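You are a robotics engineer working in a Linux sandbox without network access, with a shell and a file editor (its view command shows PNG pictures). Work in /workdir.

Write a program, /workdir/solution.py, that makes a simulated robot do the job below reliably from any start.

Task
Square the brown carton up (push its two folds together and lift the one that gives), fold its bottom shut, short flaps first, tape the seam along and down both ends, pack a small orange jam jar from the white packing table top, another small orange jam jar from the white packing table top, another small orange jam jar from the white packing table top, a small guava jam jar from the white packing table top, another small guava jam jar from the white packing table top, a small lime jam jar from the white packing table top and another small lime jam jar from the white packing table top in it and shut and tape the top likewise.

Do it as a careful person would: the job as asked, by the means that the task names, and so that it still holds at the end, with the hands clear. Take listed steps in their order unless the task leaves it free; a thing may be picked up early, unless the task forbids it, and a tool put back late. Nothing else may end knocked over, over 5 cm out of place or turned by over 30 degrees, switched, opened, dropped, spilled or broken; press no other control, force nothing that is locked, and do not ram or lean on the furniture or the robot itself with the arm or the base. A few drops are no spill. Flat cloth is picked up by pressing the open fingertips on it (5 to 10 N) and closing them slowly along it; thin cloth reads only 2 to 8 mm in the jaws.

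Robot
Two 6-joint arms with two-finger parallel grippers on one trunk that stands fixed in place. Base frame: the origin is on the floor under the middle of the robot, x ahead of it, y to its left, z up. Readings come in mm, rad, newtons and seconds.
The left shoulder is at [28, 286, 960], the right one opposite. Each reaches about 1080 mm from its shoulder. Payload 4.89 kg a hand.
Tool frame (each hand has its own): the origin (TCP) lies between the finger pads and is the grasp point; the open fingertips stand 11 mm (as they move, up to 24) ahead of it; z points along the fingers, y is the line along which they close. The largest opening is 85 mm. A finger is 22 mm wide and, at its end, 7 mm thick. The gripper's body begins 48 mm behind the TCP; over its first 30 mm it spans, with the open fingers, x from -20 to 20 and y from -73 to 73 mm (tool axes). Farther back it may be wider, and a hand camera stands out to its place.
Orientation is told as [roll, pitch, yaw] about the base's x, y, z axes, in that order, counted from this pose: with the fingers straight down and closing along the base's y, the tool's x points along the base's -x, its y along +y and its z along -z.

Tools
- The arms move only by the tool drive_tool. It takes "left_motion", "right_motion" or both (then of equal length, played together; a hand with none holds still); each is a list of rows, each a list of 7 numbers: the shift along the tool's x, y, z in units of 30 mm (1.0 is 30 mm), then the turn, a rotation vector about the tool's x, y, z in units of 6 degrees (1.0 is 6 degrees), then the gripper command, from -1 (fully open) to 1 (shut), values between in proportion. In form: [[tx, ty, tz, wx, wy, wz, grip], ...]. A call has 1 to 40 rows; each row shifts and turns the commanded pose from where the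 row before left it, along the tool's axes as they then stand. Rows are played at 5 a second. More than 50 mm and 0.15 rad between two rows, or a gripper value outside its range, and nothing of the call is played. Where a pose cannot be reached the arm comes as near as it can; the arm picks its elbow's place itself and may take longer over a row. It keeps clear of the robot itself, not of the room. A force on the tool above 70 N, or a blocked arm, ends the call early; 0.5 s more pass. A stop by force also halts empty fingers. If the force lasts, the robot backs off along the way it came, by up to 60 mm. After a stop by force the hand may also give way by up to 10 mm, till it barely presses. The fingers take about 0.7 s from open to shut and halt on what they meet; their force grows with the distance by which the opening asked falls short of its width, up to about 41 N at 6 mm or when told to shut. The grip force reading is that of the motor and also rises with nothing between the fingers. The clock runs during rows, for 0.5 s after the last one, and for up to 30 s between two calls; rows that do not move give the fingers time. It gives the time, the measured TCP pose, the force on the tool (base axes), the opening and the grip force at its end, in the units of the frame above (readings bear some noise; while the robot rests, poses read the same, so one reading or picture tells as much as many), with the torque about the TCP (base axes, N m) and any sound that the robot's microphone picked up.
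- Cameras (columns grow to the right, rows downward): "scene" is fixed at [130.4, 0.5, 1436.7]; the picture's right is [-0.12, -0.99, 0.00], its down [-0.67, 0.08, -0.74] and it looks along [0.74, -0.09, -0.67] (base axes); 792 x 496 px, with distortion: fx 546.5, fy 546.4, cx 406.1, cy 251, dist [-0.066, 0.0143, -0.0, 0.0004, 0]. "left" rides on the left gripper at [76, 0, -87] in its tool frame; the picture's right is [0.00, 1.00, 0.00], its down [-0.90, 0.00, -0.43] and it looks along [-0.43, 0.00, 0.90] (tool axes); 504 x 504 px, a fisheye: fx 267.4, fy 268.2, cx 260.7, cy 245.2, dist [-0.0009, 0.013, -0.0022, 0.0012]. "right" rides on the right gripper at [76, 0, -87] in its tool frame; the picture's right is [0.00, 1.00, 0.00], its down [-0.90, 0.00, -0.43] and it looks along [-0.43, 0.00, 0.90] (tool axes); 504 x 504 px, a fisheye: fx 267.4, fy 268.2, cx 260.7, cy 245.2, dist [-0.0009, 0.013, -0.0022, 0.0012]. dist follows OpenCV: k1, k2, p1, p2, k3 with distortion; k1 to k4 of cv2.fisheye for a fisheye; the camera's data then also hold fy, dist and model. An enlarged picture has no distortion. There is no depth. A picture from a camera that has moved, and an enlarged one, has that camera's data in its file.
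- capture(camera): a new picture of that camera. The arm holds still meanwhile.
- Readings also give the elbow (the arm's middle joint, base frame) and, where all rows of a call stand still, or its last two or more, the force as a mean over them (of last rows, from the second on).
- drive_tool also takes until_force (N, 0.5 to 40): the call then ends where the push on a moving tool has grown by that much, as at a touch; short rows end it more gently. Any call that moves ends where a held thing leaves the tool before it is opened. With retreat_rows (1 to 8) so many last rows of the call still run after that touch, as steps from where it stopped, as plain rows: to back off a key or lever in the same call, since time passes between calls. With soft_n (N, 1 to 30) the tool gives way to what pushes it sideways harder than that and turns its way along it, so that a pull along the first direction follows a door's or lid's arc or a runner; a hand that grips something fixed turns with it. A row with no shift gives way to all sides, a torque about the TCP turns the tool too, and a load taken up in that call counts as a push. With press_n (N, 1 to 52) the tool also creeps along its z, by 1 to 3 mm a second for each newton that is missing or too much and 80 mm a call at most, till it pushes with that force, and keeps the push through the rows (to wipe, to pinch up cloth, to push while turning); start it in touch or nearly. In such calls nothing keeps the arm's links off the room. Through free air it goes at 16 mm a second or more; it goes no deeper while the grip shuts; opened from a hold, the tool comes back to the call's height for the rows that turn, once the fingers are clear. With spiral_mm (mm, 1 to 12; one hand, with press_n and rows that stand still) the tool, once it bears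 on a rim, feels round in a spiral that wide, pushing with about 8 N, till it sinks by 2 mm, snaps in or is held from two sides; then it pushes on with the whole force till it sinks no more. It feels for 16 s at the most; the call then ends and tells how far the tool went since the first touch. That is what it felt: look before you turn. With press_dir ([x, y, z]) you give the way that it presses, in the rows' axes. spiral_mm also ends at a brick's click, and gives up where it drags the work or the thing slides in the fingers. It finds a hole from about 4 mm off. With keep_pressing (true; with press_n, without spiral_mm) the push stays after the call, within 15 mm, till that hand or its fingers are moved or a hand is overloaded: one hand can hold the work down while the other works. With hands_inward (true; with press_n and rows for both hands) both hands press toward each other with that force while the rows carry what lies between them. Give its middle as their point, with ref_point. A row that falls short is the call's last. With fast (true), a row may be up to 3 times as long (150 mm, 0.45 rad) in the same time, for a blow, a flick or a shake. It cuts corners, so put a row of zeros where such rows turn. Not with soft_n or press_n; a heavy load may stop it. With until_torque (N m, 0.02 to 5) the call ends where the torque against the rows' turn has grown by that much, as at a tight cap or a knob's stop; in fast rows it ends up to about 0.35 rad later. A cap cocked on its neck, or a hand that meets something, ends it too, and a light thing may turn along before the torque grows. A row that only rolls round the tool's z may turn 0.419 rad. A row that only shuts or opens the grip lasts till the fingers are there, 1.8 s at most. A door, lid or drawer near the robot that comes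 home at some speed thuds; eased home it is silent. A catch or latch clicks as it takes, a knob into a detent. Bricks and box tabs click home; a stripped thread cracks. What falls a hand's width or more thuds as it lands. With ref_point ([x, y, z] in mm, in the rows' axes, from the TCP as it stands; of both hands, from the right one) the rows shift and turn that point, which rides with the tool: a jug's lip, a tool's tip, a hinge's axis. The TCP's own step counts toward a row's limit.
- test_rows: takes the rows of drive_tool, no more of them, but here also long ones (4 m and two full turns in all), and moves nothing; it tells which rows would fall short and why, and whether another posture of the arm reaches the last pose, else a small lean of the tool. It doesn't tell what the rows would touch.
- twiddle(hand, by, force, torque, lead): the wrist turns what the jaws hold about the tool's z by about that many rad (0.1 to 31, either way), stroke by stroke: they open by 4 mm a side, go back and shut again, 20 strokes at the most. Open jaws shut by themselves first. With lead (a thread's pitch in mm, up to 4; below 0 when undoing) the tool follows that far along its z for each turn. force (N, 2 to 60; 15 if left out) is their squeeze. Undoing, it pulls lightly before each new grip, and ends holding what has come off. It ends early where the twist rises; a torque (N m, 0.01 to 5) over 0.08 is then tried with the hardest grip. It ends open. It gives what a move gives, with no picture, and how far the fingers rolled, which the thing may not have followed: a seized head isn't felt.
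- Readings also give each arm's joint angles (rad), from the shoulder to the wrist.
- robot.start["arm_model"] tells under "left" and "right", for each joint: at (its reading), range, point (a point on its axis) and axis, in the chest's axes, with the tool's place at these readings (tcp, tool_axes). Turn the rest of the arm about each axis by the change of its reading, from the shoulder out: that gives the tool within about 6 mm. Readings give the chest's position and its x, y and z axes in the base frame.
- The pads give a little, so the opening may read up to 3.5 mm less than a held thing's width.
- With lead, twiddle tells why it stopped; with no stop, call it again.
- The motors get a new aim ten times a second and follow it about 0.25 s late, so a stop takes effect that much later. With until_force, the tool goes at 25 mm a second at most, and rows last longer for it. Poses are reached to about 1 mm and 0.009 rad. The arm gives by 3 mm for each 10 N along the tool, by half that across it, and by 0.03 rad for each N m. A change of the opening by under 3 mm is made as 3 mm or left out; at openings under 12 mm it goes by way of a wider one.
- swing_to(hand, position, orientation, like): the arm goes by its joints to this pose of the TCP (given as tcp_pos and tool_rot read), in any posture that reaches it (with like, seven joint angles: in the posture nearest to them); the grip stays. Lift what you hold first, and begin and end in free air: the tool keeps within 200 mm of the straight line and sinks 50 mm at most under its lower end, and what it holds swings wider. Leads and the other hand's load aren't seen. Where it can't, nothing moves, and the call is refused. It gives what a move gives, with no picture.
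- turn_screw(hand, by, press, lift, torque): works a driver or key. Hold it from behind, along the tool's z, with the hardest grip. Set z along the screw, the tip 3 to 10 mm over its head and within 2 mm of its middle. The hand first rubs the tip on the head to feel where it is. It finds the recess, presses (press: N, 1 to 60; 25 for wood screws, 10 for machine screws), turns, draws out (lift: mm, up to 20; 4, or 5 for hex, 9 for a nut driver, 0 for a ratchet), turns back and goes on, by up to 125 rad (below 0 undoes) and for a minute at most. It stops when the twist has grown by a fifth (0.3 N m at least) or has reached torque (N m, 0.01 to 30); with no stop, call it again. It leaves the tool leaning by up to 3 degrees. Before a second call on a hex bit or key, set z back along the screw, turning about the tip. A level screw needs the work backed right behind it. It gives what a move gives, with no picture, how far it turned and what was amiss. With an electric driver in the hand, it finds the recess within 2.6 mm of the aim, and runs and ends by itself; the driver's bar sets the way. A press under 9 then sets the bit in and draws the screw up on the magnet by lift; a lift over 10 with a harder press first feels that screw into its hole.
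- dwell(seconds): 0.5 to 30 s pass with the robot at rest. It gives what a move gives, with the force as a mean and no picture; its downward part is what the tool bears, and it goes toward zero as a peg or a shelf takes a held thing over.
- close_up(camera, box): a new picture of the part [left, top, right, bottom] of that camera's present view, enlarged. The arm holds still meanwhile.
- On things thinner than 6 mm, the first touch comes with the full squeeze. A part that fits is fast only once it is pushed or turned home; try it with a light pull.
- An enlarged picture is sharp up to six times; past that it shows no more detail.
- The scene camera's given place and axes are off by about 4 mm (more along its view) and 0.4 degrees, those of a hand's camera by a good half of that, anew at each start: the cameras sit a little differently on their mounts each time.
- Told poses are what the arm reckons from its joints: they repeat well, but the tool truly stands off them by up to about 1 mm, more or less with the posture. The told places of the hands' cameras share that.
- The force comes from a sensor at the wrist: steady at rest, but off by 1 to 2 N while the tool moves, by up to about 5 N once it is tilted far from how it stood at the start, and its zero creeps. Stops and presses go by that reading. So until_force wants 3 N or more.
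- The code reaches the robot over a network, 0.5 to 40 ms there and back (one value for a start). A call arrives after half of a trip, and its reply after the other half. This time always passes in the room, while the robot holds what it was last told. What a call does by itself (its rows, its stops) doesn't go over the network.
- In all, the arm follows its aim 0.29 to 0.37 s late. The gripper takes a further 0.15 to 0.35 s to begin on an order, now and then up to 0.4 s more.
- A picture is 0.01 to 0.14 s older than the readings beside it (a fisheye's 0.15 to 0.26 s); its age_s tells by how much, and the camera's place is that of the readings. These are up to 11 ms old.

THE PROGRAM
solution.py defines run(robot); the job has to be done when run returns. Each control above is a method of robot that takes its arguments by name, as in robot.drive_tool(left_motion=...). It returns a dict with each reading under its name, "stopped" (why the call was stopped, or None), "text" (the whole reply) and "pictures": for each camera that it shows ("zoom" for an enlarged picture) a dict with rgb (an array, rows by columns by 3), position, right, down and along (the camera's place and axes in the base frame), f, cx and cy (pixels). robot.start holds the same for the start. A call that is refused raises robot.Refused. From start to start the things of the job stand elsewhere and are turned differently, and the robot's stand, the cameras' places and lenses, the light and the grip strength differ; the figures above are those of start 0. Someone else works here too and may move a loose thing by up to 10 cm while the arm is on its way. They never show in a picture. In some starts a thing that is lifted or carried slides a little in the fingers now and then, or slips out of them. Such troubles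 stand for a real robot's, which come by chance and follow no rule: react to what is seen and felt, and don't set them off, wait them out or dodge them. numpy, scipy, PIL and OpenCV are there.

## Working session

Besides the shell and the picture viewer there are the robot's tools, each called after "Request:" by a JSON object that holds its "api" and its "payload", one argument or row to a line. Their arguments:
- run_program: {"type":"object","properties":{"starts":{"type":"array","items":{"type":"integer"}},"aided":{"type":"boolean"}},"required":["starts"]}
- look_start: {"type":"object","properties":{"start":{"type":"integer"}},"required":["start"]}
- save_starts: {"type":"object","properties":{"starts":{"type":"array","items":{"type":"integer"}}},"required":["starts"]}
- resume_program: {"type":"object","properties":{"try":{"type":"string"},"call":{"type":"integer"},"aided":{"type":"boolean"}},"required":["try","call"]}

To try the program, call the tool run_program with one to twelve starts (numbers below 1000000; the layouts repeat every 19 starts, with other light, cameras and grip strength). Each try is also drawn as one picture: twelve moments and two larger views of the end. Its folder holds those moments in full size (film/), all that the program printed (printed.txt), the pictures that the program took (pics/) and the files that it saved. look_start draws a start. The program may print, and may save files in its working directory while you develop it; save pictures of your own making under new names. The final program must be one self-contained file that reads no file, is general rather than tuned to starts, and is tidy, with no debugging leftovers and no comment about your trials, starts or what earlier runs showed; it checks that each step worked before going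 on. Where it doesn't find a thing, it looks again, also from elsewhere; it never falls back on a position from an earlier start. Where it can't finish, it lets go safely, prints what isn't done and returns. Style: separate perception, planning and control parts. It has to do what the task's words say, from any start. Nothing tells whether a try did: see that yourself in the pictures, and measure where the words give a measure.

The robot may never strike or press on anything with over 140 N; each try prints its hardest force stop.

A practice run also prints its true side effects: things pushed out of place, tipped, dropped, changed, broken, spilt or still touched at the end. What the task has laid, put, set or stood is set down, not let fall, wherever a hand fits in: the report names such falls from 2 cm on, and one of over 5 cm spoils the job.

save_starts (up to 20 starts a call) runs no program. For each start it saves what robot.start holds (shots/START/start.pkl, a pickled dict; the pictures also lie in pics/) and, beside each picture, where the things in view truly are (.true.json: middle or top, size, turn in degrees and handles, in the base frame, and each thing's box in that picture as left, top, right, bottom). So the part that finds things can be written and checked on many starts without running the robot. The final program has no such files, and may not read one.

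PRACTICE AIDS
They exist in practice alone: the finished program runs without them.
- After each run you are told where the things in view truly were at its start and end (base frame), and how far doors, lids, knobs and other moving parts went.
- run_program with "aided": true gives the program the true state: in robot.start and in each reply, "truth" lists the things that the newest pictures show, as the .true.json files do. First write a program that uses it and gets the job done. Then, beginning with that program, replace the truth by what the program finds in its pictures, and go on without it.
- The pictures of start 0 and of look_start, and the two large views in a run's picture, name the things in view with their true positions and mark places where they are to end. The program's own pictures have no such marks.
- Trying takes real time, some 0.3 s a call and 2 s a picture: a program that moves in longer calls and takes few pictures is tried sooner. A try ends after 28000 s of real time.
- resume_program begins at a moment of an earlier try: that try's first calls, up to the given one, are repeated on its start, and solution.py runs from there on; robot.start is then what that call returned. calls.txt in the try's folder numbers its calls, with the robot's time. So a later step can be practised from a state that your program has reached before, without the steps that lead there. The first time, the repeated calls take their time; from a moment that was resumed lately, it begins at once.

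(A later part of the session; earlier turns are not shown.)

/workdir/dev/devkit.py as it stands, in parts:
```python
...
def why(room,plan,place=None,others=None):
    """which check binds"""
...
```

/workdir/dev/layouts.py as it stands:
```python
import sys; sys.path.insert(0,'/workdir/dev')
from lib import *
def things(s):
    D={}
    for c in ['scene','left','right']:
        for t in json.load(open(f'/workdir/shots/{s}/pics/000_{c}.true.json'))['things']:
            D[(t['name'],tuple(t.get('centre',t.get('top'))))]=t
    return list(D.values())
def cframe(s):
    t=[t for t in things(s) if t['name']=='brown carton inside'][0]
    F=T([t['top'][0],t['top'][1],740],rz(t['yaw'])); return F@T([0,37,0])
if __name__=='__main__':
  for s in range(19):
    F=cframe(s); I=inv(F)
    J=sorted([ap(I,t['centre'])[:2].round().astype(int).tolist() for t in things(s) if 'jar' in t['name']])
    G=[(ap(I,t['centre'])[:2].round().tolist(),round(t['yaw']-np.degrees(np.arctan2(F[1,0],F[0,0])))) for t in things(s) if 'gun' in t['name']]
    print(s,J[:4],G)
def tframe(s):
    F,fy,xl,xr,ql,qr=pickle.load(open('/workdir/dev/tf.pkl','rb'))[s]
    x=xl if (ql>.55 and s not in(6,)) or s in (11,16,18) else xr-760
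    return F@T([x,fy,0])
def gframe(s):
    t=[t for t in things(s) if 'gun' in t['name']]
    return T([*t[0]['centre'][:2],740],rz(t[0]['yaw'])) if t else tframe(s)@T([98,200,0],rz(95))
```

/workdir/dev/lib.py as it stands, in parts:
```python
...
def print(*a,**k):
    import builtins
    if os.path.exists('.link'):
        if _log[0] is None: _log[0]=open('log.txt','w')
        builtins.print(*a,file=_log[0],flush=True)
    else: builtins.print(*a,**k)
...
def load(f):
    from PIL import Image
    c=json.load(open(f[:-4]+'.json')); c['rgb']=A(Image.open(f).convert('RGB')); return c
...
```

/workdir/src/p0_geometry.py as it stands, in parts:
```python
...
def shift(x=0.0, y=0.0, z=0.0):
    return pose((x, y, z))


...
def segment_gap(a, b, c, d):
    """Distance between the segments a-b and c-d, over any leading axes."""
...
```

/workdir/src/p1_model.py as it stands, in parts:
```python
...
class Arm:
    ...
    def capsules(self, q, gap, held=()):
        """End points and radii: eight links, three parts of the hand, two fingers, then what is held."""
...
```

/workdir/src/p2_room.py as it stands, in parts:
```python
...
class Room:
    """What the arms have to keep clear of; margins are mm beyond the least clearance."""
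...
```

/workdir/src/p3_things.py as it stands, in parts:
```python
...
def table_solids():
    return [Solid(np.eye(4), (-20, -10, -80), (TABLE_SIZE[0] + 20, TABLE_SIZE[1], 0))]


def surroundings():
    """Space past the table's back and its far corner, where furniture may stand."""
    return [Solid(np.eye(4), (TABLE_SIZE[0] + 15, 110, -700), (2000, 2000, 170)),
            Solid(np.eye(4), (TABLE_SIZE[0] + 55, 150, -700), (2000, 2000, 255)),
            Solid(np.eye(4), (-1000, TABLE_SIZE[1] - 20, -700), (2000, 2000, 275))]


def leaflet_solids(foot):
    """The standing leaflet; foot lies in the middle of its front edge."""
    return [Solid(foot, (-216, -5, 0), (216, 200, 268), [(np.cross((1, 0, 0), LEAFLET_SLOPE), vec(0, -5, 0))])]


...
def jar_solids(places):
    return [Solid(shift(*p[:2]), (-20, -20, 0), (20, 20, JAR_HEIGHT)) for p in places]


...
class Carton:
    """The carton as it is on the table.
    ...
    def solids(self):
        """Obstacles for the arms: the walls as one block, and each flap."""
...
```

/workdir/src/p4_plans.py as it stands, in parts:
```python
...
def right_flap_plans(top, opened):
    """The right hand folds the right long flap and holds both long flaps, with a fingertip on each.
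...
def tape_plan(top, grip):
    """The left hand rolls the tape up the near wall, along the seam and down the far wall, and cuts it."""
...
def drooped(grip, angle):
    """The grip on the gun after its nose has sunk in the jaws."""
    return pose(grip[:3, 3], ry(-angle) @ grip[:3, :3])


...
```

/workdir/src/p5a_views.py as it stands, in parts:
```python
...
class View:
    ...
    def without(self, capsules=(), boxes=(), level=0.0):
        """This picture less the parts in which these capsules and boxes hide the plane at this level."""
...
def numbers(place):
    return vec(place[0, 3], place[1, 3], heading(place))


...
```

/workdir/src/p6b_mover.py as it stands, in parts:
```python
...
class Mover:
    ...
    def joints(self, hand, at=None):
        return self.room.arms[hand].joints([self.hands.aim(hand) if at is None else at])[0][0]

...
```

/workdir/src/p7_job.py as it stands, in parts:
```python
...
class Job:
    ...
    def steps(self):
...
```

```bash
cd /workdir && cat src/p5a_views.py src/p5b_find.py
```

```text
# ----------------------------------------------------------------------------
# Perception: pictures, and fitting a model's edges to them
# ----------------------------------------------------------------------------

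HIDDEN, WHITE, BROWN, ORANGE, RED, GREEN, PLAIN = range(7)


def tints(rgb):
    """Red over green and green over blue, as logarithms: they hardly change with the brightness."""
    return -np.diff(np.log(rgb + 4.0), axis=-1)


def white_tint(picture):
    """The tint that white things have in this camera."""
    rgb = cv2.blur(picture['rgb'], (3, 3))[::3, ::3].reshape(-1, 3)
    rgb = rgb[rgb.max(1) < 250]
    bright = tints(rgb[rgb.min(1) > np.percentile(rgb.min(1), 70)])
    white = np.median(bright[np.argsort(np.linalg.norm(bright, axis=1))[:len(bright) // 20]], 0)
    for _ in range(4):
        white = np.median(bright[np.linalg.norm(bright - white, axis=1) < 0.07], 0)
    return white


class View:
    """One picture and its camera; points are given in the work frame."""

    def __init__(self, camera, picture, frame, white):
        axes = np.c_[picture['right'], picture['down'], picture['along']]
        self.camera, self.pose = camera, inv(frame) @ pose(picture['position'], axes)
        self.focal, self.centre = vec(picture['f'], picture.get('fy', picture['f'])), vec(picture['cx'], picture['cy'])
        self.fisheye, self.dist = picture.get('model') == 'fisheye', picture.get('dist', np.zeros(5))
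        self.rgb = cv2.GaussianBlur(picture['rgb'].astype(np.float32), (0, 0), 0.7)
        self.white, tint = white, tints(self.rgb) - white
        depth, hue = np.linalg.norm(tint, axis=-1), np.degrees(np.arctan2(tint[..., 1], tint[..., 0]))
        self.kinds = np.select([self.rgb.max(-1) < 35,
                                (depth < 0.12) & (self.rgb.min(-1) > 65),
                                (depth > 0.3) & (hue > 110) & (hue < 175),
                                (depth > 0.35) & (hue > -20) & (hue < 19),
                                (tint[..., 0] > 0.33) & (hue > 19) & (hue < 75),
                                (depth > 0.14) & (hue > 25) & (hue < 80)], [PLAIN, WHITE, GREEN, RED, ORANGE, BROWN], PLAIN)
        if self.fisheye:
            rows, columns = np.indices(self.kinds.shape)
            self.kinds[np.hypot(columns - self.centre[0], rows - self.centre[1]) > 1.08 * self.focal[0]] = HIDDEN

    @property
    def place(self):
        return self.pose[:3, 3]

    def changed(self, frame=np.eye(4), mount=np.eye(4)):
        """This picture with points given in another frame, or with a camera that sits off its told place by mount."""
        view = copy.copy(self)
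        view.pose = inv(frame) @ self.pose @ mount
        return view

    def project(self, points):
        p, k = apply(inv(self.pose), points), self.dist
        radius = np.hypot(p[..., 0], p[..., 1]) + 1e-9
        angle = np.arctan2(radius, p[..., 2])
        if self.fisheye:
            bent = angle * np.polyval([k[3], k[2], k[1], k[0], 1], angle ** 2)
        else:
            bent = np.tan(np.minimum(angle, 1.0))
            bent = bent * np.polyval([k[4], k[1], k[0], 1], bent ** 2)
        return self.centre + self.focal * p[..., :2] * (bent / radius)[..., None]

    def close_to(self, points):
        """Whether these points are near enough to show small things well."""
        return np.linalg.norm(points - self.place, axis=-1) < 2.2 * self.focal[0]

    def rays(self, pixels):
        flat = (np.asarray(pixels, float) - self.centre) / self.focal
        bent = np.linalg.norm(flat, axis=-1, keepdims=True) + 1e-9
        angles = np.linspace(0, 1.5 if self.fisheye else 1.0, 600)
        table = self.project(apply(self.pose, np.c_[np.sin(angles), 0 * angles, np.cos(angles)]))
        angle = np.interp(bent, (table[:, 0] - self.centre[0]) / self.focal[0], angles)
        return np.concatenate([flat / bent * np.sin(angle), np.cos(angle)], -1) @ self.pose[:3, :3].T

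    def kind(self, pixels):
        """The kind of colour at these pixels."""
        column, row = np.moveaxis(np.rint(pixels).astype(int), -1, 0)
        inside = (column >= 0) & (row >= 0) & (column < self.kinds.shape[1]) & (row < self.kinds.shape[0])
        return np.where(inside, self.kinds[row * inside, column * inside], HIDDEN)

    def colours(self, pixels):
        flat = np.float32(pixels).reshape(len(pixels), -1, 2)
        return cv2.remap(self.rgb, flat, None, cv2.INTER_LINEAR).reshape(*pixels.shape[:-1], 3)

    def tints_at(self, pixels):
        """The tints at those of the pixels that are in view."""
        return tints(self.colours(pixels))[self.kind(pixels) != HIDDEN] - self.white

    def without(self, capsules=(), boxes=(), level=0.0):
        """This picture less the parts in which these capsules and boxes hide the plane at this level."""
        rays = self.rays(np.stack(np.indices(self.kinds.shape)[::-1], -1)[2::4, 2::4])
        ends = self.place + rays * (level - self.place[2]) / np.minimum(rays[..., 2:], -0.05)
        met = covered(boxes, self.place, ends, 1.0)
        for (a, b), radius in capsules:
            met |= segment_gap(self.place, ends, a, b) < radius
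        view = copy.copy(self)
        view.kinds = np.where(cv2.resize(np.uint8(met), self.kinds.shape[::-1], interpolation=cv2.INTER_NEAREST), HIDDEN, self.kinds)
        return view


def grid(*axes):
    return np.array(list(itertools.product(*[np.atleast_1d(a) for a in axes])), float)


def placed(x):
    return pose((x[0], x[1], 0), rz(x[2]))


def numbers(place):
    return vec(place[0, 3], place[1, 3], heading(place))


def colour_score(views, probes, places):
    """How well the colours suit a thing at each place (x, y, angle); a probe is points and a mark for each kind."""
    c, s, total = cos(places[:, 2:]), sin(places[:, 2:]), 0
    for points, marks in probes:
        x, y, z = points.T
        moved = np.stack([places[:, :1] + c * x - s * y, places[:, 1:2] + s * x + c * y, z + 0 * c], -1)
        table = np.array([marks.get(kind, 0.0) for kind in range(PLAIN + 1)])
        total = total + np.mean([table[view.kind(view.project(moved))].mean(1) for view in views], 0)
    return total


def search_place(views, probes, centre, spread, count=2500):
    """The place round centre that suits the colours best: a random search that closes in on its best finds."""
    chance, spread = np.random.default_rng(0), vec(*spread)
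    places = centre + spread * chance.uniform(-1, 1, (count, 3))
    for scale in (0.15, 0.08, 0.04, 0.02, 0):
        off = (np.abs(places - centre) / spread).max(1)
        best = places[np.argsort(0.02 * off + (off > 1.2) - colour_score(views, probes, places))[:40]]
        places = np.vstack([best, np.repeat(best, 15, 0) + scale * spread * chance.normal(size=(600, 3))])
    return best[0]


def line(a, b, step=10.0, margin=4.0):
    """A straight edge as short pieces, each a pair of points."""
    a, b = np.asarray(a, float), np.asarray(b, float)
    length = np.linalg.norm(b - a)
    at = np.linspace(margin, length - margin, max(2, int(round(length / step))))[:, None, None] + [[-0.5], [0.5]]
    return a + at * (b - a) / length


def circle(centre, radius, count=36):
    angles = np.linspace(0, 360, count, endpoint=False)[:, None] + [-1, 1]
    return vec(*centre) + radius * np.stack([cos(angles), sin(angles), 0 * angles], -1)


def box_edges(half, step=16.0):
    """The edges of a box round the origin, but for very short ones."""
    corners = grid(*[(-h, h) for h in half])
    return np.concatenate([line(a, b, step) for a, b in itertools.combinations(corners, 2)
                           if (a != b).sum() == 1 and np.linalg.norm(a - b) > step])


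def covered(boxes, eye, points, length=np.inf):
    """Whether the rays from eye through these points meet a box (a frame and half sizes) within length times that way."""
    met = np.zeros(points.shape[:-1], bool)
    for frame, half in boxes:
        start = apply(inv(frame), eye)
        way = apply(inv(frame), points) - start + 1e-9
        low, high = (-np.array(half) - start) / way, (np.array(half) - start) / way
        met |= np.minimum(low, high).max(-1).clip(0) < np.maximum(low, high).min(-1).clip(None, length)
    return met


def on_outline(boxes, pieces, eye):
    """Which pieces of the boxes' edges lie on their common outline, seen from eye."""
    middle = pieces.mean(1)
    aside = unit(np.cross(middle - eye, pieces[:, 1] - pieces[:, 0]) + 1e-9)
    far, near, next_, beyond = covered(boxes, eye, middle + vec(-6, -0.7, 0.7, 6)[:, None, None] * aside)
    return (near & ~next_ & ~beyond) | (next_ & ~near & ~far)


def find_edges(view, pieces, reach):
    """The strongest colour step across each piece, within reach pixels: its place, normal and strength."""
    ends = view.project(pieces)
    middle, along = ends.mean(1), unit(ends[:, 1] - ends[:, 0] + 1e-9)
    normal = along[:, ::-1] * (1, -1)
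    offsets = np.arange(-reach - 1, reach + 1.01, 0.5)
    across = middle[:, None] + offsets[:, None] * normal[:, None]
    colours = view.colours(across[:, :, None] + np.arange(-2, 3)[:, None] * along[:, None, None]).mean(2)
    step = (colours[:, 4:] - colours[:, :-4]) / (colours.mean(1, keepdims=True) + 12)
    grey = step.mean(-1)
    strength = np.hypot(grey, 2 * np.linalg.norm(step - grey[..., None], axis=-1))
    peaks = np.where((strength[:, 1:-1] >= strength[:, 2:]) & (strength[:, 1:-1] >= strength[:, :-2]), strength[:, 1:-1], 0)
    best = 1 + np.argmax(np.sqrt(peaks) * np.exp(-0.5 * (offsets[3:-3] / reach) ** 2), 1)
    low, peak, high = (strength[np.arange(len(best)), best + k] for k in (-1, 0, 1))
    found = offsets[best + 2] + np.clip(0.25 * (low - high) / np.minimum(low - 2 * peak + high, -1e-6), -0.25, 0.25)
    in_view = (view.kind(across[:, ::2]) != HIDDEN).all(1)
    return middle + found[:, None] * normal, normal, np.where(in_view, peak * peaks.any(1), -1)


@dataclasses.dataclass
class Shape:
    """Edges that depend on some numbers x, which lie within about spread of start.

    pieces(x) gives the edges; shown(x, eye) tells which of their pieces show from there."""

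    start: np.ndarray
    spread: np.ndarray
    pieces: object
    shown: object = lambda x, eye: True


def nudge(x):
    """A small motion, from three lengths and three angles."""
    return pose(x[:3], Rotation.from_rotvec(np.radians(x[3:])).as_matrix())


def fit_edges(views, shape, reaches, moved=lambda view, x: view):
    """Fit a shape's numbers so that its edges lie on those of the pictures; moved lets them shift the cameras too.

    Returns the numbers and, for each picture and piece, 1 if it was found, 0 if not and nan if it is not in view."""
    start, spread = np.array(shape.start, float), np.array(shape.spread, float)
    x = start.copy()
    for reach in reaches:
        pieces = shape.pieces(x)
        pixels, normal, strength = map(np.array, zip(*[find_edges(moved(view, x), pieces, reach) for view in views]))
        shown = np.array([shape.shown(x, view.place) & (s >= 0) for view, s in zip(views, strength)])
        weight = shown * np.clip((strength - 0.03) / 0.1, 0, 1)

        def misses(x):
            middles = shape.pieces(x).mean(1)
            return (([moved(view, x).project(middles) for view in views] - pixels) * normal).sum(-1)

        miss = misses(x)
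        slope = np.stack([(misses(x + 0.01 * d) - miss).ravel() * 100 for d in np.diag(spread)], 1)
        for scale in (reach / 2, reach / 4, reach / 6):
            w = (weight / (1 + (miss / max(scale, 0.6)) ** 2) ** 2).ravel()
            x -= spread * np.linalg.solve(slope.T * w @ slope + np.eye(len(x)), slope.T * w @ miss.ravel() + (x - start) / spread)
            miss = misses(x)
    return x, np.where(shown, (np.abs(miss) < 1.5) & (weight > 0.1), np.nan)


def fit_mounts(views, shapes):
    """How each camera sits off its told place, so that all pictures agree on where these shapes are."""
    cameras, cuts = sorted({view.camera for view in views}), np.cumsum([len(shape.start) for shape in shapes])

    def parts(x):
        return zip(shapes, np.split(x, cuts))

    def mount(camera, x):
        return nudge(x[cuts[-1]:].reshape(-1, 6)[cameras.index(camera)])

    whole = Shape(np.concatenate([shape.start for shape in shapes] + [np.zeros(6 * len(cameras))]),
                  np.concatenate([shape.spread for shape in shapes] + [(2, 2, 4, 0.25, 0.25, 0.25)] * len(cameras)),
                  lambda x: np.concatenate([shape.pieces(part) for shape, part in parts(x)]),
                  lambda x, eye: np.concatenate([shape.shown(part, eye) for shape, part in parts(x)]))
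    x, _ = fit_edges(views, whole, (8, 5, 3, 2), lambda view, x: view.changed(mount=mount(view.camera, x)))
    return {camera: mount(camera, x) for camera in cameras}


def share(found, least=10):
    """The share of the pieces in view that were found; 0 if there are too few to tell."""
    return float(np.nansum(found) / max(np.isfinite(found).sum(), 2 * least))


# ----------------------------------------------------------------------------
# Perception: finding each thing
# ----------------------------------------------------------------------------

def search_table(views, angle):
    """Roughly the frame of a table that is turned by about angle: x along its front edge from the left end, z up."""
    length, depth = TABLE_SIZE
    points = grid(np.arange(-length / 2 - 100, length / 2 + 101, 40), np.arange(-depth / 2 - 260, 100, 40), 0)
    inset = np.minimum(length / 2 - np.abs(points[:, 0]), points[:, 1] + depth / 2)
    probes = [(points[(inset > 0) & (inset < 130)], {WHITE: 1, RED: 1, GREEN: 1, BROWN: 0.2}), (points[inset < 0], {WHITE: -3})]
    return placed(search_place(views, probes, vec(700, 0, angle), (300, 480, 25), 6000)) @ shift(-length / 2, -depth / 2)


def table_shape(back, loose):
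    """The table's edges; its frame lies about back behind the work frame, at a height that is known to about loose."""
    length, depth = TABLE_SIZE
    edges = [((0, 0, 0), (length, 0, 0)), ((length, 0, 0), (length, depth / 2, 0)), ((0, 0.8 * depth, 0), (0, 0, 0))]
    upper = np.concatenate([line(a, b, 15) for a, b in edges])
    both, outward = np.concatenate([upper, upper - TABLE_BOARD * UP]), np.cross(upper[:, 1] - upper[:, 0], UP)

    def shown(x, eye):
        outside = ((apply(inv(placed(x)), eye) - upper[:, 0]) * outward).sum(1) > 0
        return np.r_[~outside, outside]

    return Shape(vec(0, back, 0, 0), vec(30, 30, 4, loose), lambda x: apply(shift(z=x[3]) @ placed(x), both), shown)


def fit_table(views, loose):
    """The table's frame near that of the views, and how sure that is."""
    x, found = max((fit_edges(views, table_shape(back, loose), (24, 12, 6, 4)) for back in (0, -30, 30)), key=lambda f: share(f[1]))
    return shift(z=x[3]) @ placed(x), share(found, 30)


def find_leaflet(views):
    """The frame of the leaflet's foot, from its two rows of drawings."""
    def face(across, up):
        points = grid(across, up)
        return points[:, :1] * (1, 0, 0) + points[:, 1:] * LEAFLET_SLOPE

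    columns = vec(-150, -50, 50, 150)
    drawn = face((columns[:, None] + (-32, 0, 32)).ravel(), (58, 88, 192, 226))
    blank = np.vstack([face(np.linspace(-190, 190, 12), (12, 26, 126)), face((-203, -100, 0, 100, 203), (45, 72, 100, 200, 230))])
    probes = [(drawn, {BROWN: 1, ORANGE: 1, WHITE: -1}), (blank, {WHITE: 0.7, BROWN: -1, ORANGE: -1})]
    x = search_place(views, probes, vec(TABLE_SIZE[0] / 2 + 20, 370, 0), (130, 90, 15), 5000)
    return placed(x), colour_score(views, probes, x[None])[0]


def find_table(views):
    """The frame of the white table with the leaflet on it, and how sure that is."""
    found = []
    for angle in (-90, -45, 0, 45):
        rough = search_table(views, angle)
        fine, sure = fit_table([view.changed(rough) for view in views], 20)
        found.append((rough @ fine, min(sure, find_leaflet([view.changed(rough @ fine) for view in views])[1])))
    return max(found, key=lambda f: f[1])


def varied(carton, x):
    return carton.but(place=placed(x), corner=x[3], upper=tuple(x[4:]))


def carton_shape(guess, loose):
    """The outline of the carton near the guess, with its corner and upper flaps known to about loose."""
    edges = [box_edges(half) for _, half in guess.panels()]

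    def pieces(x):
        return np.concatenate([apply(frame, e) for (frame, _), e in zip(varied(guess, x).panels(), edges)])

    return Shape(np.r_[numbers(guess.place), guess.corner, guess.upper], np.r_[10, 10, 4, loose], pieces,
                 lambda x, eye: on_outline(varied(guess, x).panels(), pieces(x), eye))


def fit_carton(views, guess, loose):
    """The carton near the guess, and how sure that is."""
    x, found = fit_edges(views, carton_shape(guess, loose), (14, 8, 4, 2.5))
    return varied(guess, x), share(found)


def find_carton(views, guess, loose, reach=(130, 130, 35)):
    """As fit_carton; if the carton is not where it was expected, it is searched within reach of there."""
    best = fit_carton(views, guess, loose)
    if best[1] < 0.75:
        home = guess.but(place=np.eye(4)).panels()
        points = np.vstack([apply(frame, grid(0, (-0.9, 0, 0.9), (-0.85, 0.85)) * half) for frame, half in home])
        x = search_place(views, [(points, {BROWN: 0.3, ORANGE: 0.1, WHITE: -1})], numbers(guess.place), reach)
        best = max(best, fit_carton(views, guess.but(place=placed(x)), loose), key=lambda f: f[1])
    return best


GUN_ROLL = np.concatenate([circle((36.3, 9.4, 52.5), 52.5, 48), circle((36.3, 9.4, 50.7), 36.7, 48),
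                           circle((36.3, 9.4, 55.8), 13.8, 16)])
GUN_HANDLE = shift(-87.5, -17.8, 29), (65.0, 10.3, 15.0)


def gun_shape(gun):
    pieces = np.concatenate([GUN_ROLL, apply(GUN_HANDLE[0], box_edges(GUN_HANDLE[1], 5))])

    def shown(x, eye):
        return np.r_[np.ones(len(GUN_ROLL), bool), on_outline([GUN_HANDLE], pieces[len(GUN_ROLL):], apply(inv(placed(x)), eye))]

    return Shape(numbers(gun), vec(8, 8, 4), lambda x: apply(placed(x), pieces), shown)


def find_gun(views, guess, reach):
    """The gun as it lies on the table, from its red hub, its roll and its handle."""
    probes = [(circle((36.3, 9.4, 52), 26, 12)[:, 0], {RED: 1, WHITE: -1, BROWN: -1}),
              (circle((36.3, 9.4, 52), 45, 12)[:, 0], {ORANGE: 0.5, BROWN: 0.3, WHITE: -1, RED: -1}),
              (grid(np.linspace(-145, -30, 8), (-23, -13), 40), {RED: 1, WHITE: -0.5, BROWN: -0.5})]
    x, found = fit_edges(views, gun_shape(placed(search_place(views, probes, numbers(guess), reach, 5000))), (10, 5, 2.5))
    return placed(x), share(found, 25)


def find_gun_in_hand(view, tool, grip):
    """The grip on the gun, which may have slipped, from the roll before the hand's camera; and how sure that is."""
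    def slipped(x):
        return shift(*grip[:3, 3]) @ nudge(x) @ shift(*-grip[:3, 3])

    def pieces(x):
        return apply(tool @ inv(grip) @ slipped(x), GUN_ROLL)

    best = grip, 0.0
    for droop, slide in itertools.product((0, 4, 8, -4, 12, 17), (0, 7, -7)):
        x, found = fit_edges([view], Shape(vec(slide, 0, 0, 0, droop, 0), vec(4, 1.5, 1.5, 1, 5, 1), pieces), (10, 5, 3, 1.5))
        best = max(best, (inv(slipped(x)) @ grip, share(found, 25)), key=lambda f: f[1])
        if best[1] > 0.85:
            break
    return best


LID_HUES = {'guava': (-25, 21), 'orange': (21, 100), 'lime': (110, 175)}
LID_RADIUS, LID_HEIGHT = 20.0, 14.5


def lid_shape(place):
    """The upper rim of the lid of a jar that stands near place, and the near side of its lower one."""
    ring = circle((0, 0, 0), LID_RADIUS, 24)
    rims = np.concatenate([ring, ring - LID_HEIGHT * UP]) + (place[2] + JAR_HEIGHT) * UP
    return Shape(place[:2], vec(5, 5), lambda x: rims + (*x, 0),
                 lambda x, eye: np.r_[np.ones(len(ring), bool), ((eye - (*x, 0)) * ring[:, 0]).sum(1) > 3 * LID_RADIUS ** 2])


def lid_kind(view, place):
    """The kind of jam, from the strongest colours of the lid; None if it has none."""
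    tint = view.tints_at(view.project(grid(*[(-11, -4, 4, 11)] * 2, (JAR_HEIGHT, JAR_HEIGHT - LID_HEIGHT)) + place))
    if len(tint) < 12:
        return None
    tint = np.median(tint[np.argsort(-np.linalg.norm(tint, axis=1))[:len(tint) // 3]], 0)
    hue = np.degrees(np.arctan2(tint[1], tint[0]))
    return next((kind for kind, (low, high) in LID_HUES.items() if low < hue <= high and np.linalg.norm(tint) > 0.3), None)


def fit_lid(view, place):
    """The place of a standing jar, from the rims of its lid; and how sure that is."""
    x, found = fit_edges([view], lid_shape(place), (4, 2.5, 1.5))
    return vec(*x, place[2]), share(found, 10)


def lid_scores(view, points, step):
    """How much like a lid's rim the picture is round each of a grid of points."""
    pixels = view.project(points)
    seen = (view.kind(pixels) != HIDDEN) & view.close_to(points)
    slopes = np.stack(np.gradient(np.log(view.colours(pixels) + 12), axis=(0, 1)), -1)
    angles, score, total = np.arange(0, 360, 15), 0, 0
    for angle in angles:
        radial = vec(cos(angle), sin(angle))
        outward, along = (np.sum((slopes @ d) ** 2, -1) for d in (radial, radial[::-1] * (1, -1)))
        back = -np.rint(LID_RADIUS / step * radial).astype(int)
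        score = score + np.roll(seen * (outward - along) / (outward + along + 0.003), back, (0, 1))
        total = total + np.roll(seen, back, (0, 1))
    return score / np.maximum(total, 0.85 * len(angles))


def find_jars(view, low, high, floor=0.0, step=2.0):
    """The kinds and places of the jars that stand on this floor between low and high."""
    xs, ys = (np.arange(a - LID_RADIUS, b + LID_RADIUS, step) for a, b in zip(low, high))
    points = grid(xs, ys, floor + JAR_HEIGHT).reshape(len(xs), len(ys), 3)
    score, jars = lid_scores(view, points, step) * ((points[..., :2] > low) & (points[..., :2] < high)).all(-1), []
    while score.max() > 0.45:
        peak = points[np.unravel_index(score.argmax(), score.shape)]
        place, sure = fit_lid(view, peak - JAR_HEIGHT * UP)
        kind = lid_kind(view, place)
        score *= np.linalg.norm(points - peak, axis=-1) > LID_RADIUS / 2
        if kind and sure > 0.68:
            jars.append((kind, place))
            body = segment_gap(view.place, 2 * points - view.place, place, place + 30 * UP) < JAR_RADIUS
            score *= (1 - 0.5 * body) * (np.linalg.norm(points - peak, axis=-1) > 1.9 * LID_RADIUS)
    return jars
```

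```bash
cd /workdir && cat dev/devkit.py dev/final.py go lq solution.py
```

```text
"""dev helpers on top of the final parts (exec'd after them)"""
import sys,os,pickle,glob,json,builtins
sys.path.insert(0,'/workdir/dev')
import layouts as LY, lib as LIB
np.set_printoptions(precision=1,suppress=True,linewidth=200)
log=LIB.print
def truth_room(s):
    F=LY.tframe(s); I=inv(F); room=Room(I@shift(0,0,960)); T=LY.things(s)
    L=[t for t in T if t['name']=='carton leaflet']
    c=apply(I,L[0]['centre']) if L else vec(430,450,0)
    jars={}
    for t in T:
        if 'jar' in t['name']: jars[tuple(t['centre'])]=(t['name'].split()[1],apply(I,t['centre'])*(1,1,0))
    jars=list(jars.values()); gun=I@LY.gframe(s); flat=I@LY.cframe(s)
    room.solids=dict(table=table_solids(),around=surroundings(),leaflet=leaflet_solids(shift(c[0],c[1]-96)),gun=gun_solids(gun),jars=jar_solids([p for _,p in jars]))
    return F,room,gun,flat,jars
def why(room,plan,place=None,others=None):
    """which check binds"""
    out={}; J={}
    for h,P in plan.frames.items():
        q,b=room.arms[h].joints(P if place is None else place@P); J[h]=q; out[h[0]+' reach']=-b.max()-5
        e,r=room.arms[h].capsules(q,plan.gaps[h],plan.held.get(h,())); A=room.arms[h]
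        out[h[0]+' self']=A.own_margin(q,e,r).min()
        lim=np.minimum(q-A.LIMITS[:,0],A.LIMITS[:,1]-q).min(0); out[h[0]+f' lim{lim.argmin()+1}']=250*(lim.min()-.04)-.01; out[h[0]+' q5']=250*(q[:,4].min()-.25)-.01
        if np.abs(np.diff(q,axis=0)).max(initial=0)>2: out[h[0]+' jump']=-500
        S=room.solids
        for n in S:
            room.solids={n:S[n]}; out[h[0]+' '+n]=room.margins({h:q},plan.gaps,plan.held,plan.touch).min()+.01
        room.solids=S
    if len(J)==2:
        S=room.solids; room.solids={}; out['pair']=room.margins(J,plan.gaps,plan.held).min()+.02; room.solids=S
    k=min(out,key=out.get); return f'{k} {out[k]:.0f}'
class Dev(Hands):
    def __init__(s,robot,n=0):
        Hands.__init__(s,robot); s.n=n; s.truth=robot.start.get('truth'); s.tag=''; s.hist={}; s.mem={}
    def call(s,c,**k):
        r=Hands.call(s,c,**k); s.n+=1
        if 'truth' in r: s.truth=r['truth']
        return r
    def say(s):
        r=s.reply
        log(f"[{s.n}] t={r['time']:.0f} {s.tag}",*[f"{h[0].upper()} p{s.pose(h)[:3,3]} f{s.force(h)} g{s.gap(h):.1f}" for h in HANDS],*[LIB.short(l) for l in r['text'].split('\n') if not l.startswith(('time','chest','left_','right_','left joints','right joints'))]); s.tag=''
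        s.hist[s.n]=(dict(s.command),dict(s.opening),s.frame,dict(s.mem)); pickle.dump(s.hist,open('state2.pkl','wb'))
    def drive(s,*a,**k):
        try: return Hands.drive(s,*a,**k)
        finally: s.say()
    def grip(s,*a,**k): Hands.grip(s,*a,**k); s.tag='grip'; s.say()
    def play(s,plan,*names):
        t=False
        for name,paths,pace in plan.strokes[1:]:
            if name in names or not names: s.tag=name; t=s.move(paths,**pace)
        return t
    def resume(s,run,n):
        H=pickle.load(open(glob.glob(f'/workdir/runs/{run:03d}_*')[0]+'/state2.pkl','rb')); s.hist={k:v for k,v in H.items() if k<=n}
        c,o,s.frame,m=s.hist[max(s.hist)]; s.command,s.opening,s.mem=dict(c),dict(o),dict(m); s.n=n
    def zoom(s,start,p,rad):
        c=pickle.load(open(f'/workdir/shots/{start}/start.pkl','rb'))['pictures']['scene']; pb=apply(s.frame,p); uv=LIB.project(c,pb); k=rad*c['f']/np.linalg.norm(pb-c['position']); kx=k*1.6
        s.call('close_up',camera='scene',box=[int(max(0,uv[0]-kx)),int(max(0,uv[1]-k)),int(min(792,uv[0]+kx)),int(min(496,uv[1]+k))]); s.angles()
    F=property(lambda s:s.frame); body=LIB.Rig.body; angles=LIB.Rig.angles; show=LIB.Rig.show
    def thing(s,name): return [t for t in s.truth if t['name']==name]
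    def place(s):
        t=s.thing('brown carton')[0]; c=apply(inv(s.frame),t['centre']); return c,t['yaw']-heading(s.frame),t['tilt']
    def end(s): s.call('close_up',camera='left',box=[240,470,270,500])
def draw(view,pieces,ok=None,scale=2,crop=None,gain=1.2,im=None):
    if im is None: im=cv2.resize(np.clip(view.rgb*gain,0,255).astype(np.uint8),None,fx=scale,fy=scale,interpolation=cv2.INTER_CUBIC)
    uv=(view.project(pieces.mean(1))+.5)*scale-.5
    for i,p in enumerate(uv):
        if ok is not None and np.isnan(ok[i]): continue
        cv2.circle(im,tuple(np.round(p*16).astype(int).clip(-99999,99999).tolist()),22,(0,255,255) if ok is None else (0,255,0) if ok[i] else (255,0,255),-1,cv2.LINE_AA,4)
    if crop: im=im[crop[1]*scale:crop[3]*scale,crop[0]*scale:crop[2]*scale]
    return im
def sheet(ims,cols,out='/workdir/view/m.png',width=None):
    from PIL import Image
    if width: ims=[cv2.resize(i,(width,int(i.shape[0]*width/i.shape[1])),interpolation=cv2.INTER_AREA) for i in ims]
    h=max(i.shape[0] for i in ims); w=max(i.shape[1] for i in ims); rows=-(-len(ims)//cols); M=np.zeros((rows*h,cols*w,3),np.uint8)
    for k,i in enumerate(ims): M[k//cols*h:k//cols*h+i.shape[0],k%cols*w:k%cols*w+i.shape[1]]=i
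    Image.fromarray(M).save(out)
# ---- full-job development: logs errors against the truth, saves views and step states
import time as _time
class DevScene(Scene):
    def view(s,camera,picture=None):
        v=Scene.view(s,camera,picture); g=s.hands
        for t in g.truth or []: s.T[t['name'] if 'jar' not in t['name'] else (t['name'],tuple(t['centre']))]=t
        p=picture or g.last['pictures'][camera]; k=len(glob.glob('v_*.npz'))+s.first
        v.id=k; np.savez_compressed(f'v_{k:03d}.npz',meta=np.array(dict(cam=camera,call=g.n,frame=g.frame,white=s.whites[camera],mount=s.mounts[camera],p={a:b for a,b in p.items() if a!='rgb'},truth=g.truth,carton=s.carton and dataclasses.asdict(s.carton),gun=s.gun,jars=s.jars,leaflet=s.leaflet,tools={h:g.pose(h) for h in HANDS}),object),rgb=p['rgb'],hidden=v.kinds==HIDDEN)
        return v
    def see_carton(s,views,expected,loose):
        c,sure=find_carton(views,expected,loose); s.update(carton=c if sure>=s.SURE else expected)
        pickle.dump((dataclasses.asdict(expected),loose,[v.id for v in views],s.T),open(f'c_{views[-1].id:03d}.pkl','wb'))
        log(f'   carton v{views[-1].id} q{sure:.2f}',numbers(c.place),'moved',numbers(inv(expected.place)@c.place),f'c{c.corner:.1f}',vec(*c.upper),'|',carton_error(c,s.T,s.hands.frame)); s.T={}
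        return sure>=s.SURE
    def survey(s,views,loose):
        d=Scene.survey(s,views,loose); I=inv(s.hands.frame)
        log('   survey',d,'frame',s.hands.frame[:3,3],f'{heading(s.hands.frame):.1f}','leaflet',numbers(s.leaflet),'flat',numbers(s.carton.place),carton_error(s.carton,s.T,s.hands.frame),'gun',s.gun_error())
        return d
    def calibrate(s,views):
        r=Scene.calibrate(s,views); log('   mounts',*[f'{c} {M[:3,3]} {np.round(np.degrees(rotvec(M[:3,:3]))*100)}' for c,M in s.mounts.items()]); return r
    def carton_stayed(s,views):
        c,sure=fit_carton(views,s.carton,(1,2,2,2,2)); r=Scene.carton_stayed(s,views); log(f'   stayed v{views[-1].id} {r} q{sure:.2f} d{apart(c.place,s.carton.place):.1f}'); return r
    def find_table(s,views):
        f,sure=find_table(views); log(f'   table q{sure:.2f}',numbers(s.hands.frame@f))
        if sure>=s.SURE: s.reframe(f,views)
        return sure>=s.SURE
    def gun_error(s):
        t=s.T.get('red tape gun'); return t and numbers(inv(pose(t['centre'],rz(t['yaw'])))@s.hands.frame@s.gun)
    def see_gun(s,views):
        r=Scene.see_gun(s,views); log('   gun',r,numbers(s.gun),'err',s.gun_error()); return r
    def see_jars(s,views):
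        n=len(s.jars); old=[p for _,p in s.jars]; seen=Scene.see_jars(s,views); J=[(t['name'].split()[1],apply(inv(s.hands.frame),t['centre'])) for t in s.hands.truth or [] if 'jar' in t['name']]+[(t['name'].split()[1],apply(inv(s.hands.frame),t['centre'])) for k,t in s.T.items() if type(k)==tuple]
        e=[min([np.linalg.norm((p-q)[:2]) for kk,q in J if kk==k],default=-1) for k,p in seen]
        if len(s.jars)!=n or max(e,default=0)>4 or len(views)==1 and s.verbose: log(f'   jars v{views[-1].id} {n}->{len(s.jars)} seen',' '.join(f'{k[0]}{x:.0f}' for (k,_),x in zip(seen,e)))
        return seen
def carton_error(c,T,frame):
    W={k:apply(inv(c.middle),apply(inv(frame),T[n]['centre'])) for k,n in dict(f='brown carton',b='brown carton back wall',l='brown carton left wall',r='brown carton right wall').items() if n in T}
    M=[apply(inv(c.middle),f[:3,3]) for f,_ in c.panels()[::3]]; E=[min((m-w for m in M),key=np.linalg.norm) for w in W.values()]
    A=' '.join(f"{''.join(w[0] for w in n.split()[2:])}={t['now']:.0f}" for n,t in sorted((n,t) for n,t in T.items() if 'now' in t) if min(abs(t['now']),abs(t['now']-90))>1.5)
    return f'err {np.mean(E,0) if E else None} max {max(map(np.linalg.norm,E),default=0):.1f} {A}'
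class DevHands(Dev):
    moved=HANDS
    def call(s,c,**k):
        s.last=Dev.call(s,c,**k)
        if c=='test_rows' and 'short' in s.last['text']: log('   TEST',s.last['text'][:200])
        if c=='drive_tool': s.moved=[h for h in HANDS if h+'_motion' in k]
        return s.last
    def say(s):
        r=s.reply; extra=[LIB.short(l) for l in r['text'].split('\n') if not l.startswith(('time','chest','left_','right_')) and 'joints allow' not in l]
        I=lambda v:','.join(f'{x:.0f}' for x in v)
        line=f"[{s.n}] {s.tag} "+' '.join(f"{h[0].upper()} {I(s.pose(h)[:3,3])} f{I(s.force(h))} g{s.gap(h):.0f}" for h in HANDS if h in s.moved or np.linalg.norm(s.force(h))>7)+' '+' '.join(extra); s.tag=''
        log(line)
class DevJob(Job):
    def __init__(s,robot,resume=None):
        Job.__init__(s,DevHands(robot)); s.done=0; s.states={}; s.holder=None
        s.scene.__class__=DevScene; s.scene.T={}; s.scene.first=0; s.scene.verbose=True
        choose=s.mover.choose
        def logged(plans,what,busy=False):
            p=choose(plans,what,busy); log('   plan',what,why(s.room,p)); return p
        s.mover.choose=logged
        if resume:
            H=pickle.load(open(glob.glob(f'/workdir/runs/{resume[0]:03d}_*')[0]+'/steps.pkl','rb')); s.states={k:v for k,v in H.items() if k<=resume[1]}; st=H[resume[1]]; g=s.hands
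            g.n=resume[1]; g.command,g.opening,g.frame=st['hands']; s.room.place_robot(g.chest()); s.scene.whites=st['whites']; s.scene.mounts=st.get('mounts',s.scene.mounts); s.done=st['done']; s.scene.first=st['first']
            s.scene.update(**{**st['things'],'carton':Carton(**st['things']['carton'])}); s.__dict__.update(st.get('more',{}))
            if st['holder']: s.holder=Plan({'right':50}); s.holder.strokes=st['holder']
    def save(s):
        g,c=s.hands,s.scene
        s.states[g.n]=dict(hands=(dict(g.command),dict(g.opening),g.frame),whites=c.whites,mounts=c.mounts,done=s.done,first=c.first+len(glob.glob('v_*.npz')),holder=s.holder and s.holder.strokes,things=dict(leaflet=c.leaflet,gun=c.gun,jars=list(c.jars),carton=dataclasses.asdict(c.carton)))
        pickle.dump(s.states,open('steps.pkl','wb'))
    def go(s,until=99):
        import traceback
        try:
            for name,step in s.steps()[s.done:until]:
                log(f'== {s.done} {name} @call {s.hands.n} t={s.hands.reply["time"]:.0f}'); step(); s.done+=1; s.save()
            log(f'== END {s.done} @call {s.hands.n}')
        except Trouble as e: log('TROUBLE',e,traceback.format_exc().split('\n')[-8:-3:2]); s.scene.view('scene')
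        except Exception: log('CRASH',traceback.format_exc()[-900:])
        s.hands.end()
def load_view(run,k,frame=None):
    Z=np.load(glob.glob(f'/workdir/runs/{run:03d}_*')[0]+f'/v_{k:03d}.npz',allow_pickle=True); m=Z['meta'].item()
    v=View(m['cam'],{**m['p'],'rgb':Z['rgb']},m['frame'] if frame is None else frame,m['white']).changed(mount=m.get('mount',np.eye(4))); v.kinds[Z['hidden']]=HIDDEN; v.meta=m; v.id=k; return v

def run_views(d,calibrated=True):
    """all views of a run folder in its last frame, with its last mounts"""
    H=pickle.load(open(d+'/steps.pkl','rb')); st=H[max(H)]; V=[]
    for f in sorted(glob.glob(d+'/v_*.npz')):
        Z=np.load(f,allow_pickle=True); m=Z['meta'].item(); v=View(m['cam'],{**m['p'],'rgb':Z['rgb']},st['hands'][2],m['white'])
        if calibrated and 'mounts' in st: v=v.changed(mount=st['mounts'][m['cam']])
        v.kinds[Z['hidden']]=HIDDEN; v.meta=m; v.id=int(f[-7:-4]); V.append(v)
    return V,st
import glob
for _f in sorted(glob.glob('/workdir/src/p*.py'))+['/workdir/dev/devkit.py']: exec(compile(open(_f).read(),_f,'exec'))
#!/bin/bash
# go until [run call]  -> writes the dev stub
if [ -n "$2" ]; then R=",resume=($2,$3)"; fi
cat > /workdir/solution.py <<P
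import sys; sys.path.insert(0,'/workdir/dev')
from final import *
def run(robot): DevJob(robot$R).go($1)
P
#!/bin/bash
# quiet log: lq [lines] [run glob]; hides plain motion lines
d=$(ls -d /workdir/runs/${2}* | tail -1); echo $d
grep -E -v '^\[[0-9]+\] [a-z 0-9-]*([LR] [-0-9,]+ f[-0-9,]+ g[0-9]+ ?)+ *$' $d/log.txt | cut -c1-${W:-200} | tail -${1:-80}
import sys; sys.path.insert(0,'/workdir/dev')
from final import *
def run(robot): DevJob(robot).go(99)
```

```bash
cd /workdir && W=260 ./lq 90 047; ls runs | tail -12; nproc
```

```text
/workdir/runs/047_start11
== 0 find the things @call 0 t=0
   table q0.53 [178.7 215.5 -45.9]
   survey ['jars'] frame [172.  206.  745.8] -44.9 leaflet [448.9 339.3   2.3] flat [332.7 116.   -4.6] err [-1.8  1.2 -1. ] max 6.0 bw=178 lw=2 gun [-0.2 -3.8  1.7]
   survey ['carton', 'jars'] frame [172.1 203.3 752.4] -45.4 leaflet [445.9 344.6   1.8] flat [385.4  83.9 -17.3] err [46.2 14.6 33.9] max 83.4 bw=178 lw=2 rw=2 gun [ 1.  -2.   0.3]
   jars v8 0->2 seen o2 o4
   survey ['jars'] frame [175.8 193.7 736.1] -44.9 leaflet [447.1 350.    2.5] flat [323.4 121.3  -4.4] err [ 0.1 -3.6 -0.7] max 4.2 bw=178 lw=2 rw=2 gun [ 0.4 -2.1  0.1]
   plan feel the table l gun 16
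[14] touch L 180,50,28 f-1,0,1 g30 stopped in row 10 (left hand): TOUCH
   survey ['jars'] frame [177.3 197.2 740.3] -45.3 leaflet [442.9 347.4   2.7] flat [324.3 120.4  -4.1] err [ 0.6 -1.5 -0.8] max 3.8 bw=178 lw=2 rw=2 gun [ 0.2 -1.1  0.1]
   mounts left [-0.2  0.2 -3.9] [-33. -29.  29.] right [-0.5 -0.1  6.9] [-39. -21.  18.] scene [-0.2  0.3  1.2] [-9.  7. 19.]
   jars v8 0->7 seen l7 o2 o3 o3 g5 g4 l6
   survey [] frame [176.2 197.7 740.3] -45.4 leaflet [446.7 348.6   2.1] flat [325.6 121.2  -4.2] err [ 1.  -1.1 -0.1] max 3.0 bw=178 lw=2 rw=2 gun [ 1.5 -0.2 -0. ]
== 1 square the carton up @call 15 t=42
   plan slide the carton pair 54
   stayed v11 True q0.72 d1.6
   carton v13 q0.66 [299.2 109.1  19.7] moved [  7.5  -5.4 -10.3] c0.2 [ 0.1 -0.2 -0.6 -0.8] | err [ 1.9 -3.1  5.6] max 18.3 bw=178 lw=2 rw=2
   jars v13 7->6 seen o1 o7 l1 o2 g10 l11
   plan slide the carton pair 54
   stayed v16 True q0.51 d3.5
   carton v18 q0.65 [291.4 109.3  27.6] moved [ 0.9 -1.3 -2.4] c0.2 [ 0.3 -0.2 -0.8 -0.7] | err [-2.3 -2.2 -5.3] max 25.4 bw=178 lw=2 rw=2
   jars v18 6->6 seen o1 o7 l1 o2 g10 l12
   plan square the carton l gun 7
   stayed v21 False q0.44 d3.6
   carton v23 q0.69 [291.7 109.3  27.7] moved [ 0.2 -0.2  0.1] c0.3 [ 0.5 -0.2 -1.  -0.9] | err [ 0.6 -2.   1.5] max 5.6 bw=178 lw=2 rw=2
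   jars v23 6->7 seen o1 o3 g1 o1 l1 g10
   plan square the carton l gun 7
   stayed v26 False q0.45 d2.6
[56] touch R 516,226,25 f2,0,-1 g30 stopped in row 8 (right hand): TOUCH
   carton v28 q0.67 [366.7 149.7  27.2] moved [-4.7  0.9 -0.5] c84.0 [-0.4 -1.5 -1.1  0.8] | err [ 0.5 -0.1 -0.5] max 1.7 bw=95 lw=85 rw=85
   jars v28 7->7 seen g1 l2 o6 o2 l1 g7
== 2 stand the carton bottom up @call 66 t=125
   plan stand the carton l self 30
   stayed v30 True q0.73 d1.7
   carton v32 q0.83 [412.  138.5 100.9] moved [ -2.9 -11.6  -4.5] c88.0 [ 3.  -0.8  1.3  2.6] | err [-1.2  1.4  0.3] max 3.7 
   jars v32 7->7 seen o7 g8 l9 l8 o5 g7 o5
== 3 fold the bottom shut @call 80 t=150
   plan fold the short flaps pair 14
   stayed v35 True q0.71 d5.5
   carton v36 q0.84 [418.2 128.9 101. ] moved [-10.6  -4.2   0.1] c91.9 [97.  97.  -0.7 -0.6] | err [ 0.3 -1.5  0.3] max 2.0 bw=88 lbf=100 lw=92 rbf=104 rw=92
   jars v36 7->7 seen 
   plan fold the left flap l self 97
   plan fold the right flap r reach 67
   carton v37 q0.83 [423.2 130.2 100.5] moved [ 0.4 -5.2 -0.4] c91.6 [90.  90.  90.  90.1] | err [ 1.1 -3.2  0.3] max 4.4 bw=88 fbf=88 rw=92
   jars v37 7->7 seen 
== 4 tape the bottom @call 105 t=197
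   plan take the gun l table 12
   gun True [ 96.6 203.8  95.3] err [ 4.2 -0.6 -0.1]
TROUBLE there is no room to tape ['  File "/workdir/src/p6b_mover.py", line 60, in begin', '  File "/workdir/dev/devkit.py", line 136, in logged', '  File "/workdir/src/p6b_mover.py", line 30, in choose']
041_start12
042_start12
043_start12
044_start12
045_start11
045_start13
045_start16
045_start2
045_start5
045_start8
046_start5
047_start11
2
```

```bash
cd /workdir && export OMP_NUM_THREADS=1 OPENBLAS_NUM_THREADS=1 && cat dev/t_lay.py; cat > dev/t_m.py <<'E'
from final import *
H=pickle.load(open('/workdir/runs/047_start11/steps.pkl','rb')); st=H[105]
F=st['hands'][2]; room=Room(inv(F)@shift(0,0,960)); T=st['things']; c=Carton(**T['carton'])
room.solids=dict(table=table_solids(),around=surroundings(),leaflet=leaflet_solids(T['leaflet']),jars=jar_solids([p for _,p in T['jars']]),carton=c.solids())
print(numbers(c.place), numbers(room.chest))
for g in GUN_GRIPS:
  for a in (0,3,7):
    p=tape_plan(c.top,drooped(g,a)); print(a,why(room,p))
r=room.without('carton')
for dx in (-20,0,20,40):
  print(dx,[why(r,tape_plan(c.top@shift(dx,dy),drooped(GUN_GRIPS[0],3))) for dy in (-20,0,20)],[why(r,tape_plan(c.top@shift(dx,dy),drooped(GUN_GRIPS[1],3))) for dy in (-20,0,20)])
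E
cd dev && python t_m.py
```

```text
import sys,time; sys.path.insert(0,'/workdir/dev')
from final import *
def d(M): return 'None' if M is None else f'({M[0,3]:.0f},{M[1,3]:.0f},{heading(M):.0f})'
for s in map(int,sys.argv[2:]):
    F,room,gun,flat,jars=truth_room(s); L=Layout(room); o=f'{s} flat{d(flat)}'; t=time.time()
    def lap():
        global t
        r=f'[{time.time()-t:.0f}s]'; t=time.time(); return r
    q,m=L.squaring_place(flat); o+=f' square{d(q)} {m:.0f} {lap()}'
    if 'b' in sys.argv[1] and q is not None: b,m=L.bottom_place(q@shift(90)); o+=f' bottom{d(b)} {m:.0f} {lap()}'
    if 't' in sys.argv[1]: tp,m=L.top_place(); o+=f' top{d(tp)} {m:.0f} {lap()}'
    if 'f' in sys.argv[1] and b is not None and tp is not None:
        c,m=L.turning(b,tp); o+=f' turn {len(c or [])} {d(c and c[0].goal)} {c and c[-1].pitches[1]} {m:.0f} {lap()}'
    builtins.print(o,flush=True)
[423.2 130.2 100.5] [  17.3 -264.3   45.4]
0 l leaflet 33
3 l leaflet 31
7 l leaflet 30
0 l leaflet 27
3 l leaflet 25
7 l leaflet 24
-20 ['l leaflet 46', 'l leaflet 49', 'l leaflet 52'] ['l leaflet 39', 'l leaflet 43', 'l leaflet 46']
0 ['l leaflet 29', 'l leaflet 31', 'l leaflet 34'] ['l leaflet 23', 'l leaflet 25', 'l leaflet 28']
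20 ['l leaflet 11', 'l leaflet 14', 'l leaflet 16'] ['l leaflet 5', 'l leaflet 8', 'l leaflet 10']
40 ['l leaflet -6', 'l leaflet -4', 'l leaflet -1'] ['l leaflet -12', 'l leaflet -10', 'l leaflet -7']
```

```bash
cd /workdir && export OMP_NUM_THREADS=1 OPENBLAS_NUM_THREADS=1 && cat dev/t_aside.py; cat > dev/t_m.py <<'E'
from final import *
H=pickle.load(open('/workdir/runs/047_start11/steps.pkl','rb')); st=H[105]
F=st['hands'][2]; room=Room(inv(F)@shift(0,0,960)); T=st['things']; c=Carton(**T['carton'])
room.solids={}
names=['b0','b1','upper','elb','fore','w1','w2','w3','knuck','cam','box','f1','f2','handle','roll','nose']
def pair(L,R,held):
    ql=room.arms['left'].joints(L)[0]; qr=room.arms['right'].joints(R)[0]
    a,ra=room.arms['left'].capsules(ql,22,held); b,rb=room.arms['right'].capsules(qr,50)
    d=segment_gap(a[:,:,None,0],a[:,:,None,1],b[:,None,:,0],b[:,None,:,1])-ra[:,None]-rb
    k=np.unravel_index(d.argmin(),d.shape); return f'{d.min():.0f} {k[0]}/{len(d)} {names[k[1]]}-{names[k[2]]}'
for hp in right_flap_plans(c.top,0):
  S={}
  for n,p,_ in hp.strokes: S.setdefault(n,[]).extend(p['right'])
  for g in GUN_GRIPS:
    tp=tape_plan(c.top,drooped(g,3)); Q={}
    for n,p,_ in tp.strokes: Q.setdefault(n,[]).extend(p['left'])
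    A=np.array(sum([Q[n] for n in ('start','near','on','up','top','join')],[])); B=np.array(sum([Q[n] for n in Q if n not in ('start','near','on','up','top','join')],[]))
    print(pair(A,S['hold'][-1][None],tp.held['left']),'|',pair(A[-1:],np.array(S['aside']),tp.held['left']),'|',pair(B,S['aside'][-1][None],tp.held['left']),'|',pair(B[-1:],np.array(S['leave']),tp.held['left']))
E
cd dev && python t_m.py
```

```text
import sys; sys.path.insert(0,'/workdir/dev')
from final import *
top=np.eye(4); A=Arm('right',np.eye(4))
def hand(M,gap=50):
    fingers=[((0,k*(gap/2+4),tip_length(gap)-9),(0,k*(gap/4+26),-40),9) for k in (1,-1)]
    fingers+=[((0,k*(gap/2+4),0),(0,k*(gap/2+30),-28),11) for k in (1,-1)]
    return [(apply(M,a),apply(M,b),r) for a,b,r in A.HAND+fingers+[((0,0,-80),(0,0,-260),40)]]
roll=np.vstack([circle((36.3,9.4,z),52.5,72)[:,0] for z in (3,16,29,42,53)])
g=GUN_GRIPS[0]; T=tape_plan(top,g); S={n:p['left'] for n,p,_ in T.strokes}
def gap(G,M): P=apply(G@inv(g),roll); d=[segment_gap(P,P,a,b).min()-r for a,b,r in hand(M)]; return f'{min(d):.0f}({np.argmin(d)})'
print('roll centre at join',apply(S['join'][-1]@inv(g),(36.3,9.4,29)))
for H in right_flap_plans(top,0):
    K=[(n,M) for n,p,_ in H.strokes for M in p['right'] if n in('hold','aside')]
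    print([gap(S['join'][-1],M) for n,M in K], 'along',[gap(G,K[-1][1]) for G in S['along']])
18 19/23 roll-w2 | 15 0/5 roll-knuck | 22 4/19 nose-f2 | 86 0/2 nose-f2
18 19/23 roll-w2 | 15 0/5 roll-knuck | 22 4/19 nose-f2 | 86 0/2 nose-f2
18 19/23 roll-w2 | 15 0/5 roll-knuck | 17 2/19 roll-box | 85 0/2 roll-knuck
18 19/23 roll-w2 | 15 0/5 roll-knuck | 17 2/19 roll-box | 85 0/2 roll-knuck
18 19/23 roll-w2 | 15 0/5 roll-knuck | 3 2/19 roll-box | 77 0/2 roll-knuck
18 19/23 roll-w2 | 15 0/5 roll-knuck | 3 2/19 roll-box | 77 0/2 roll-knuck
```

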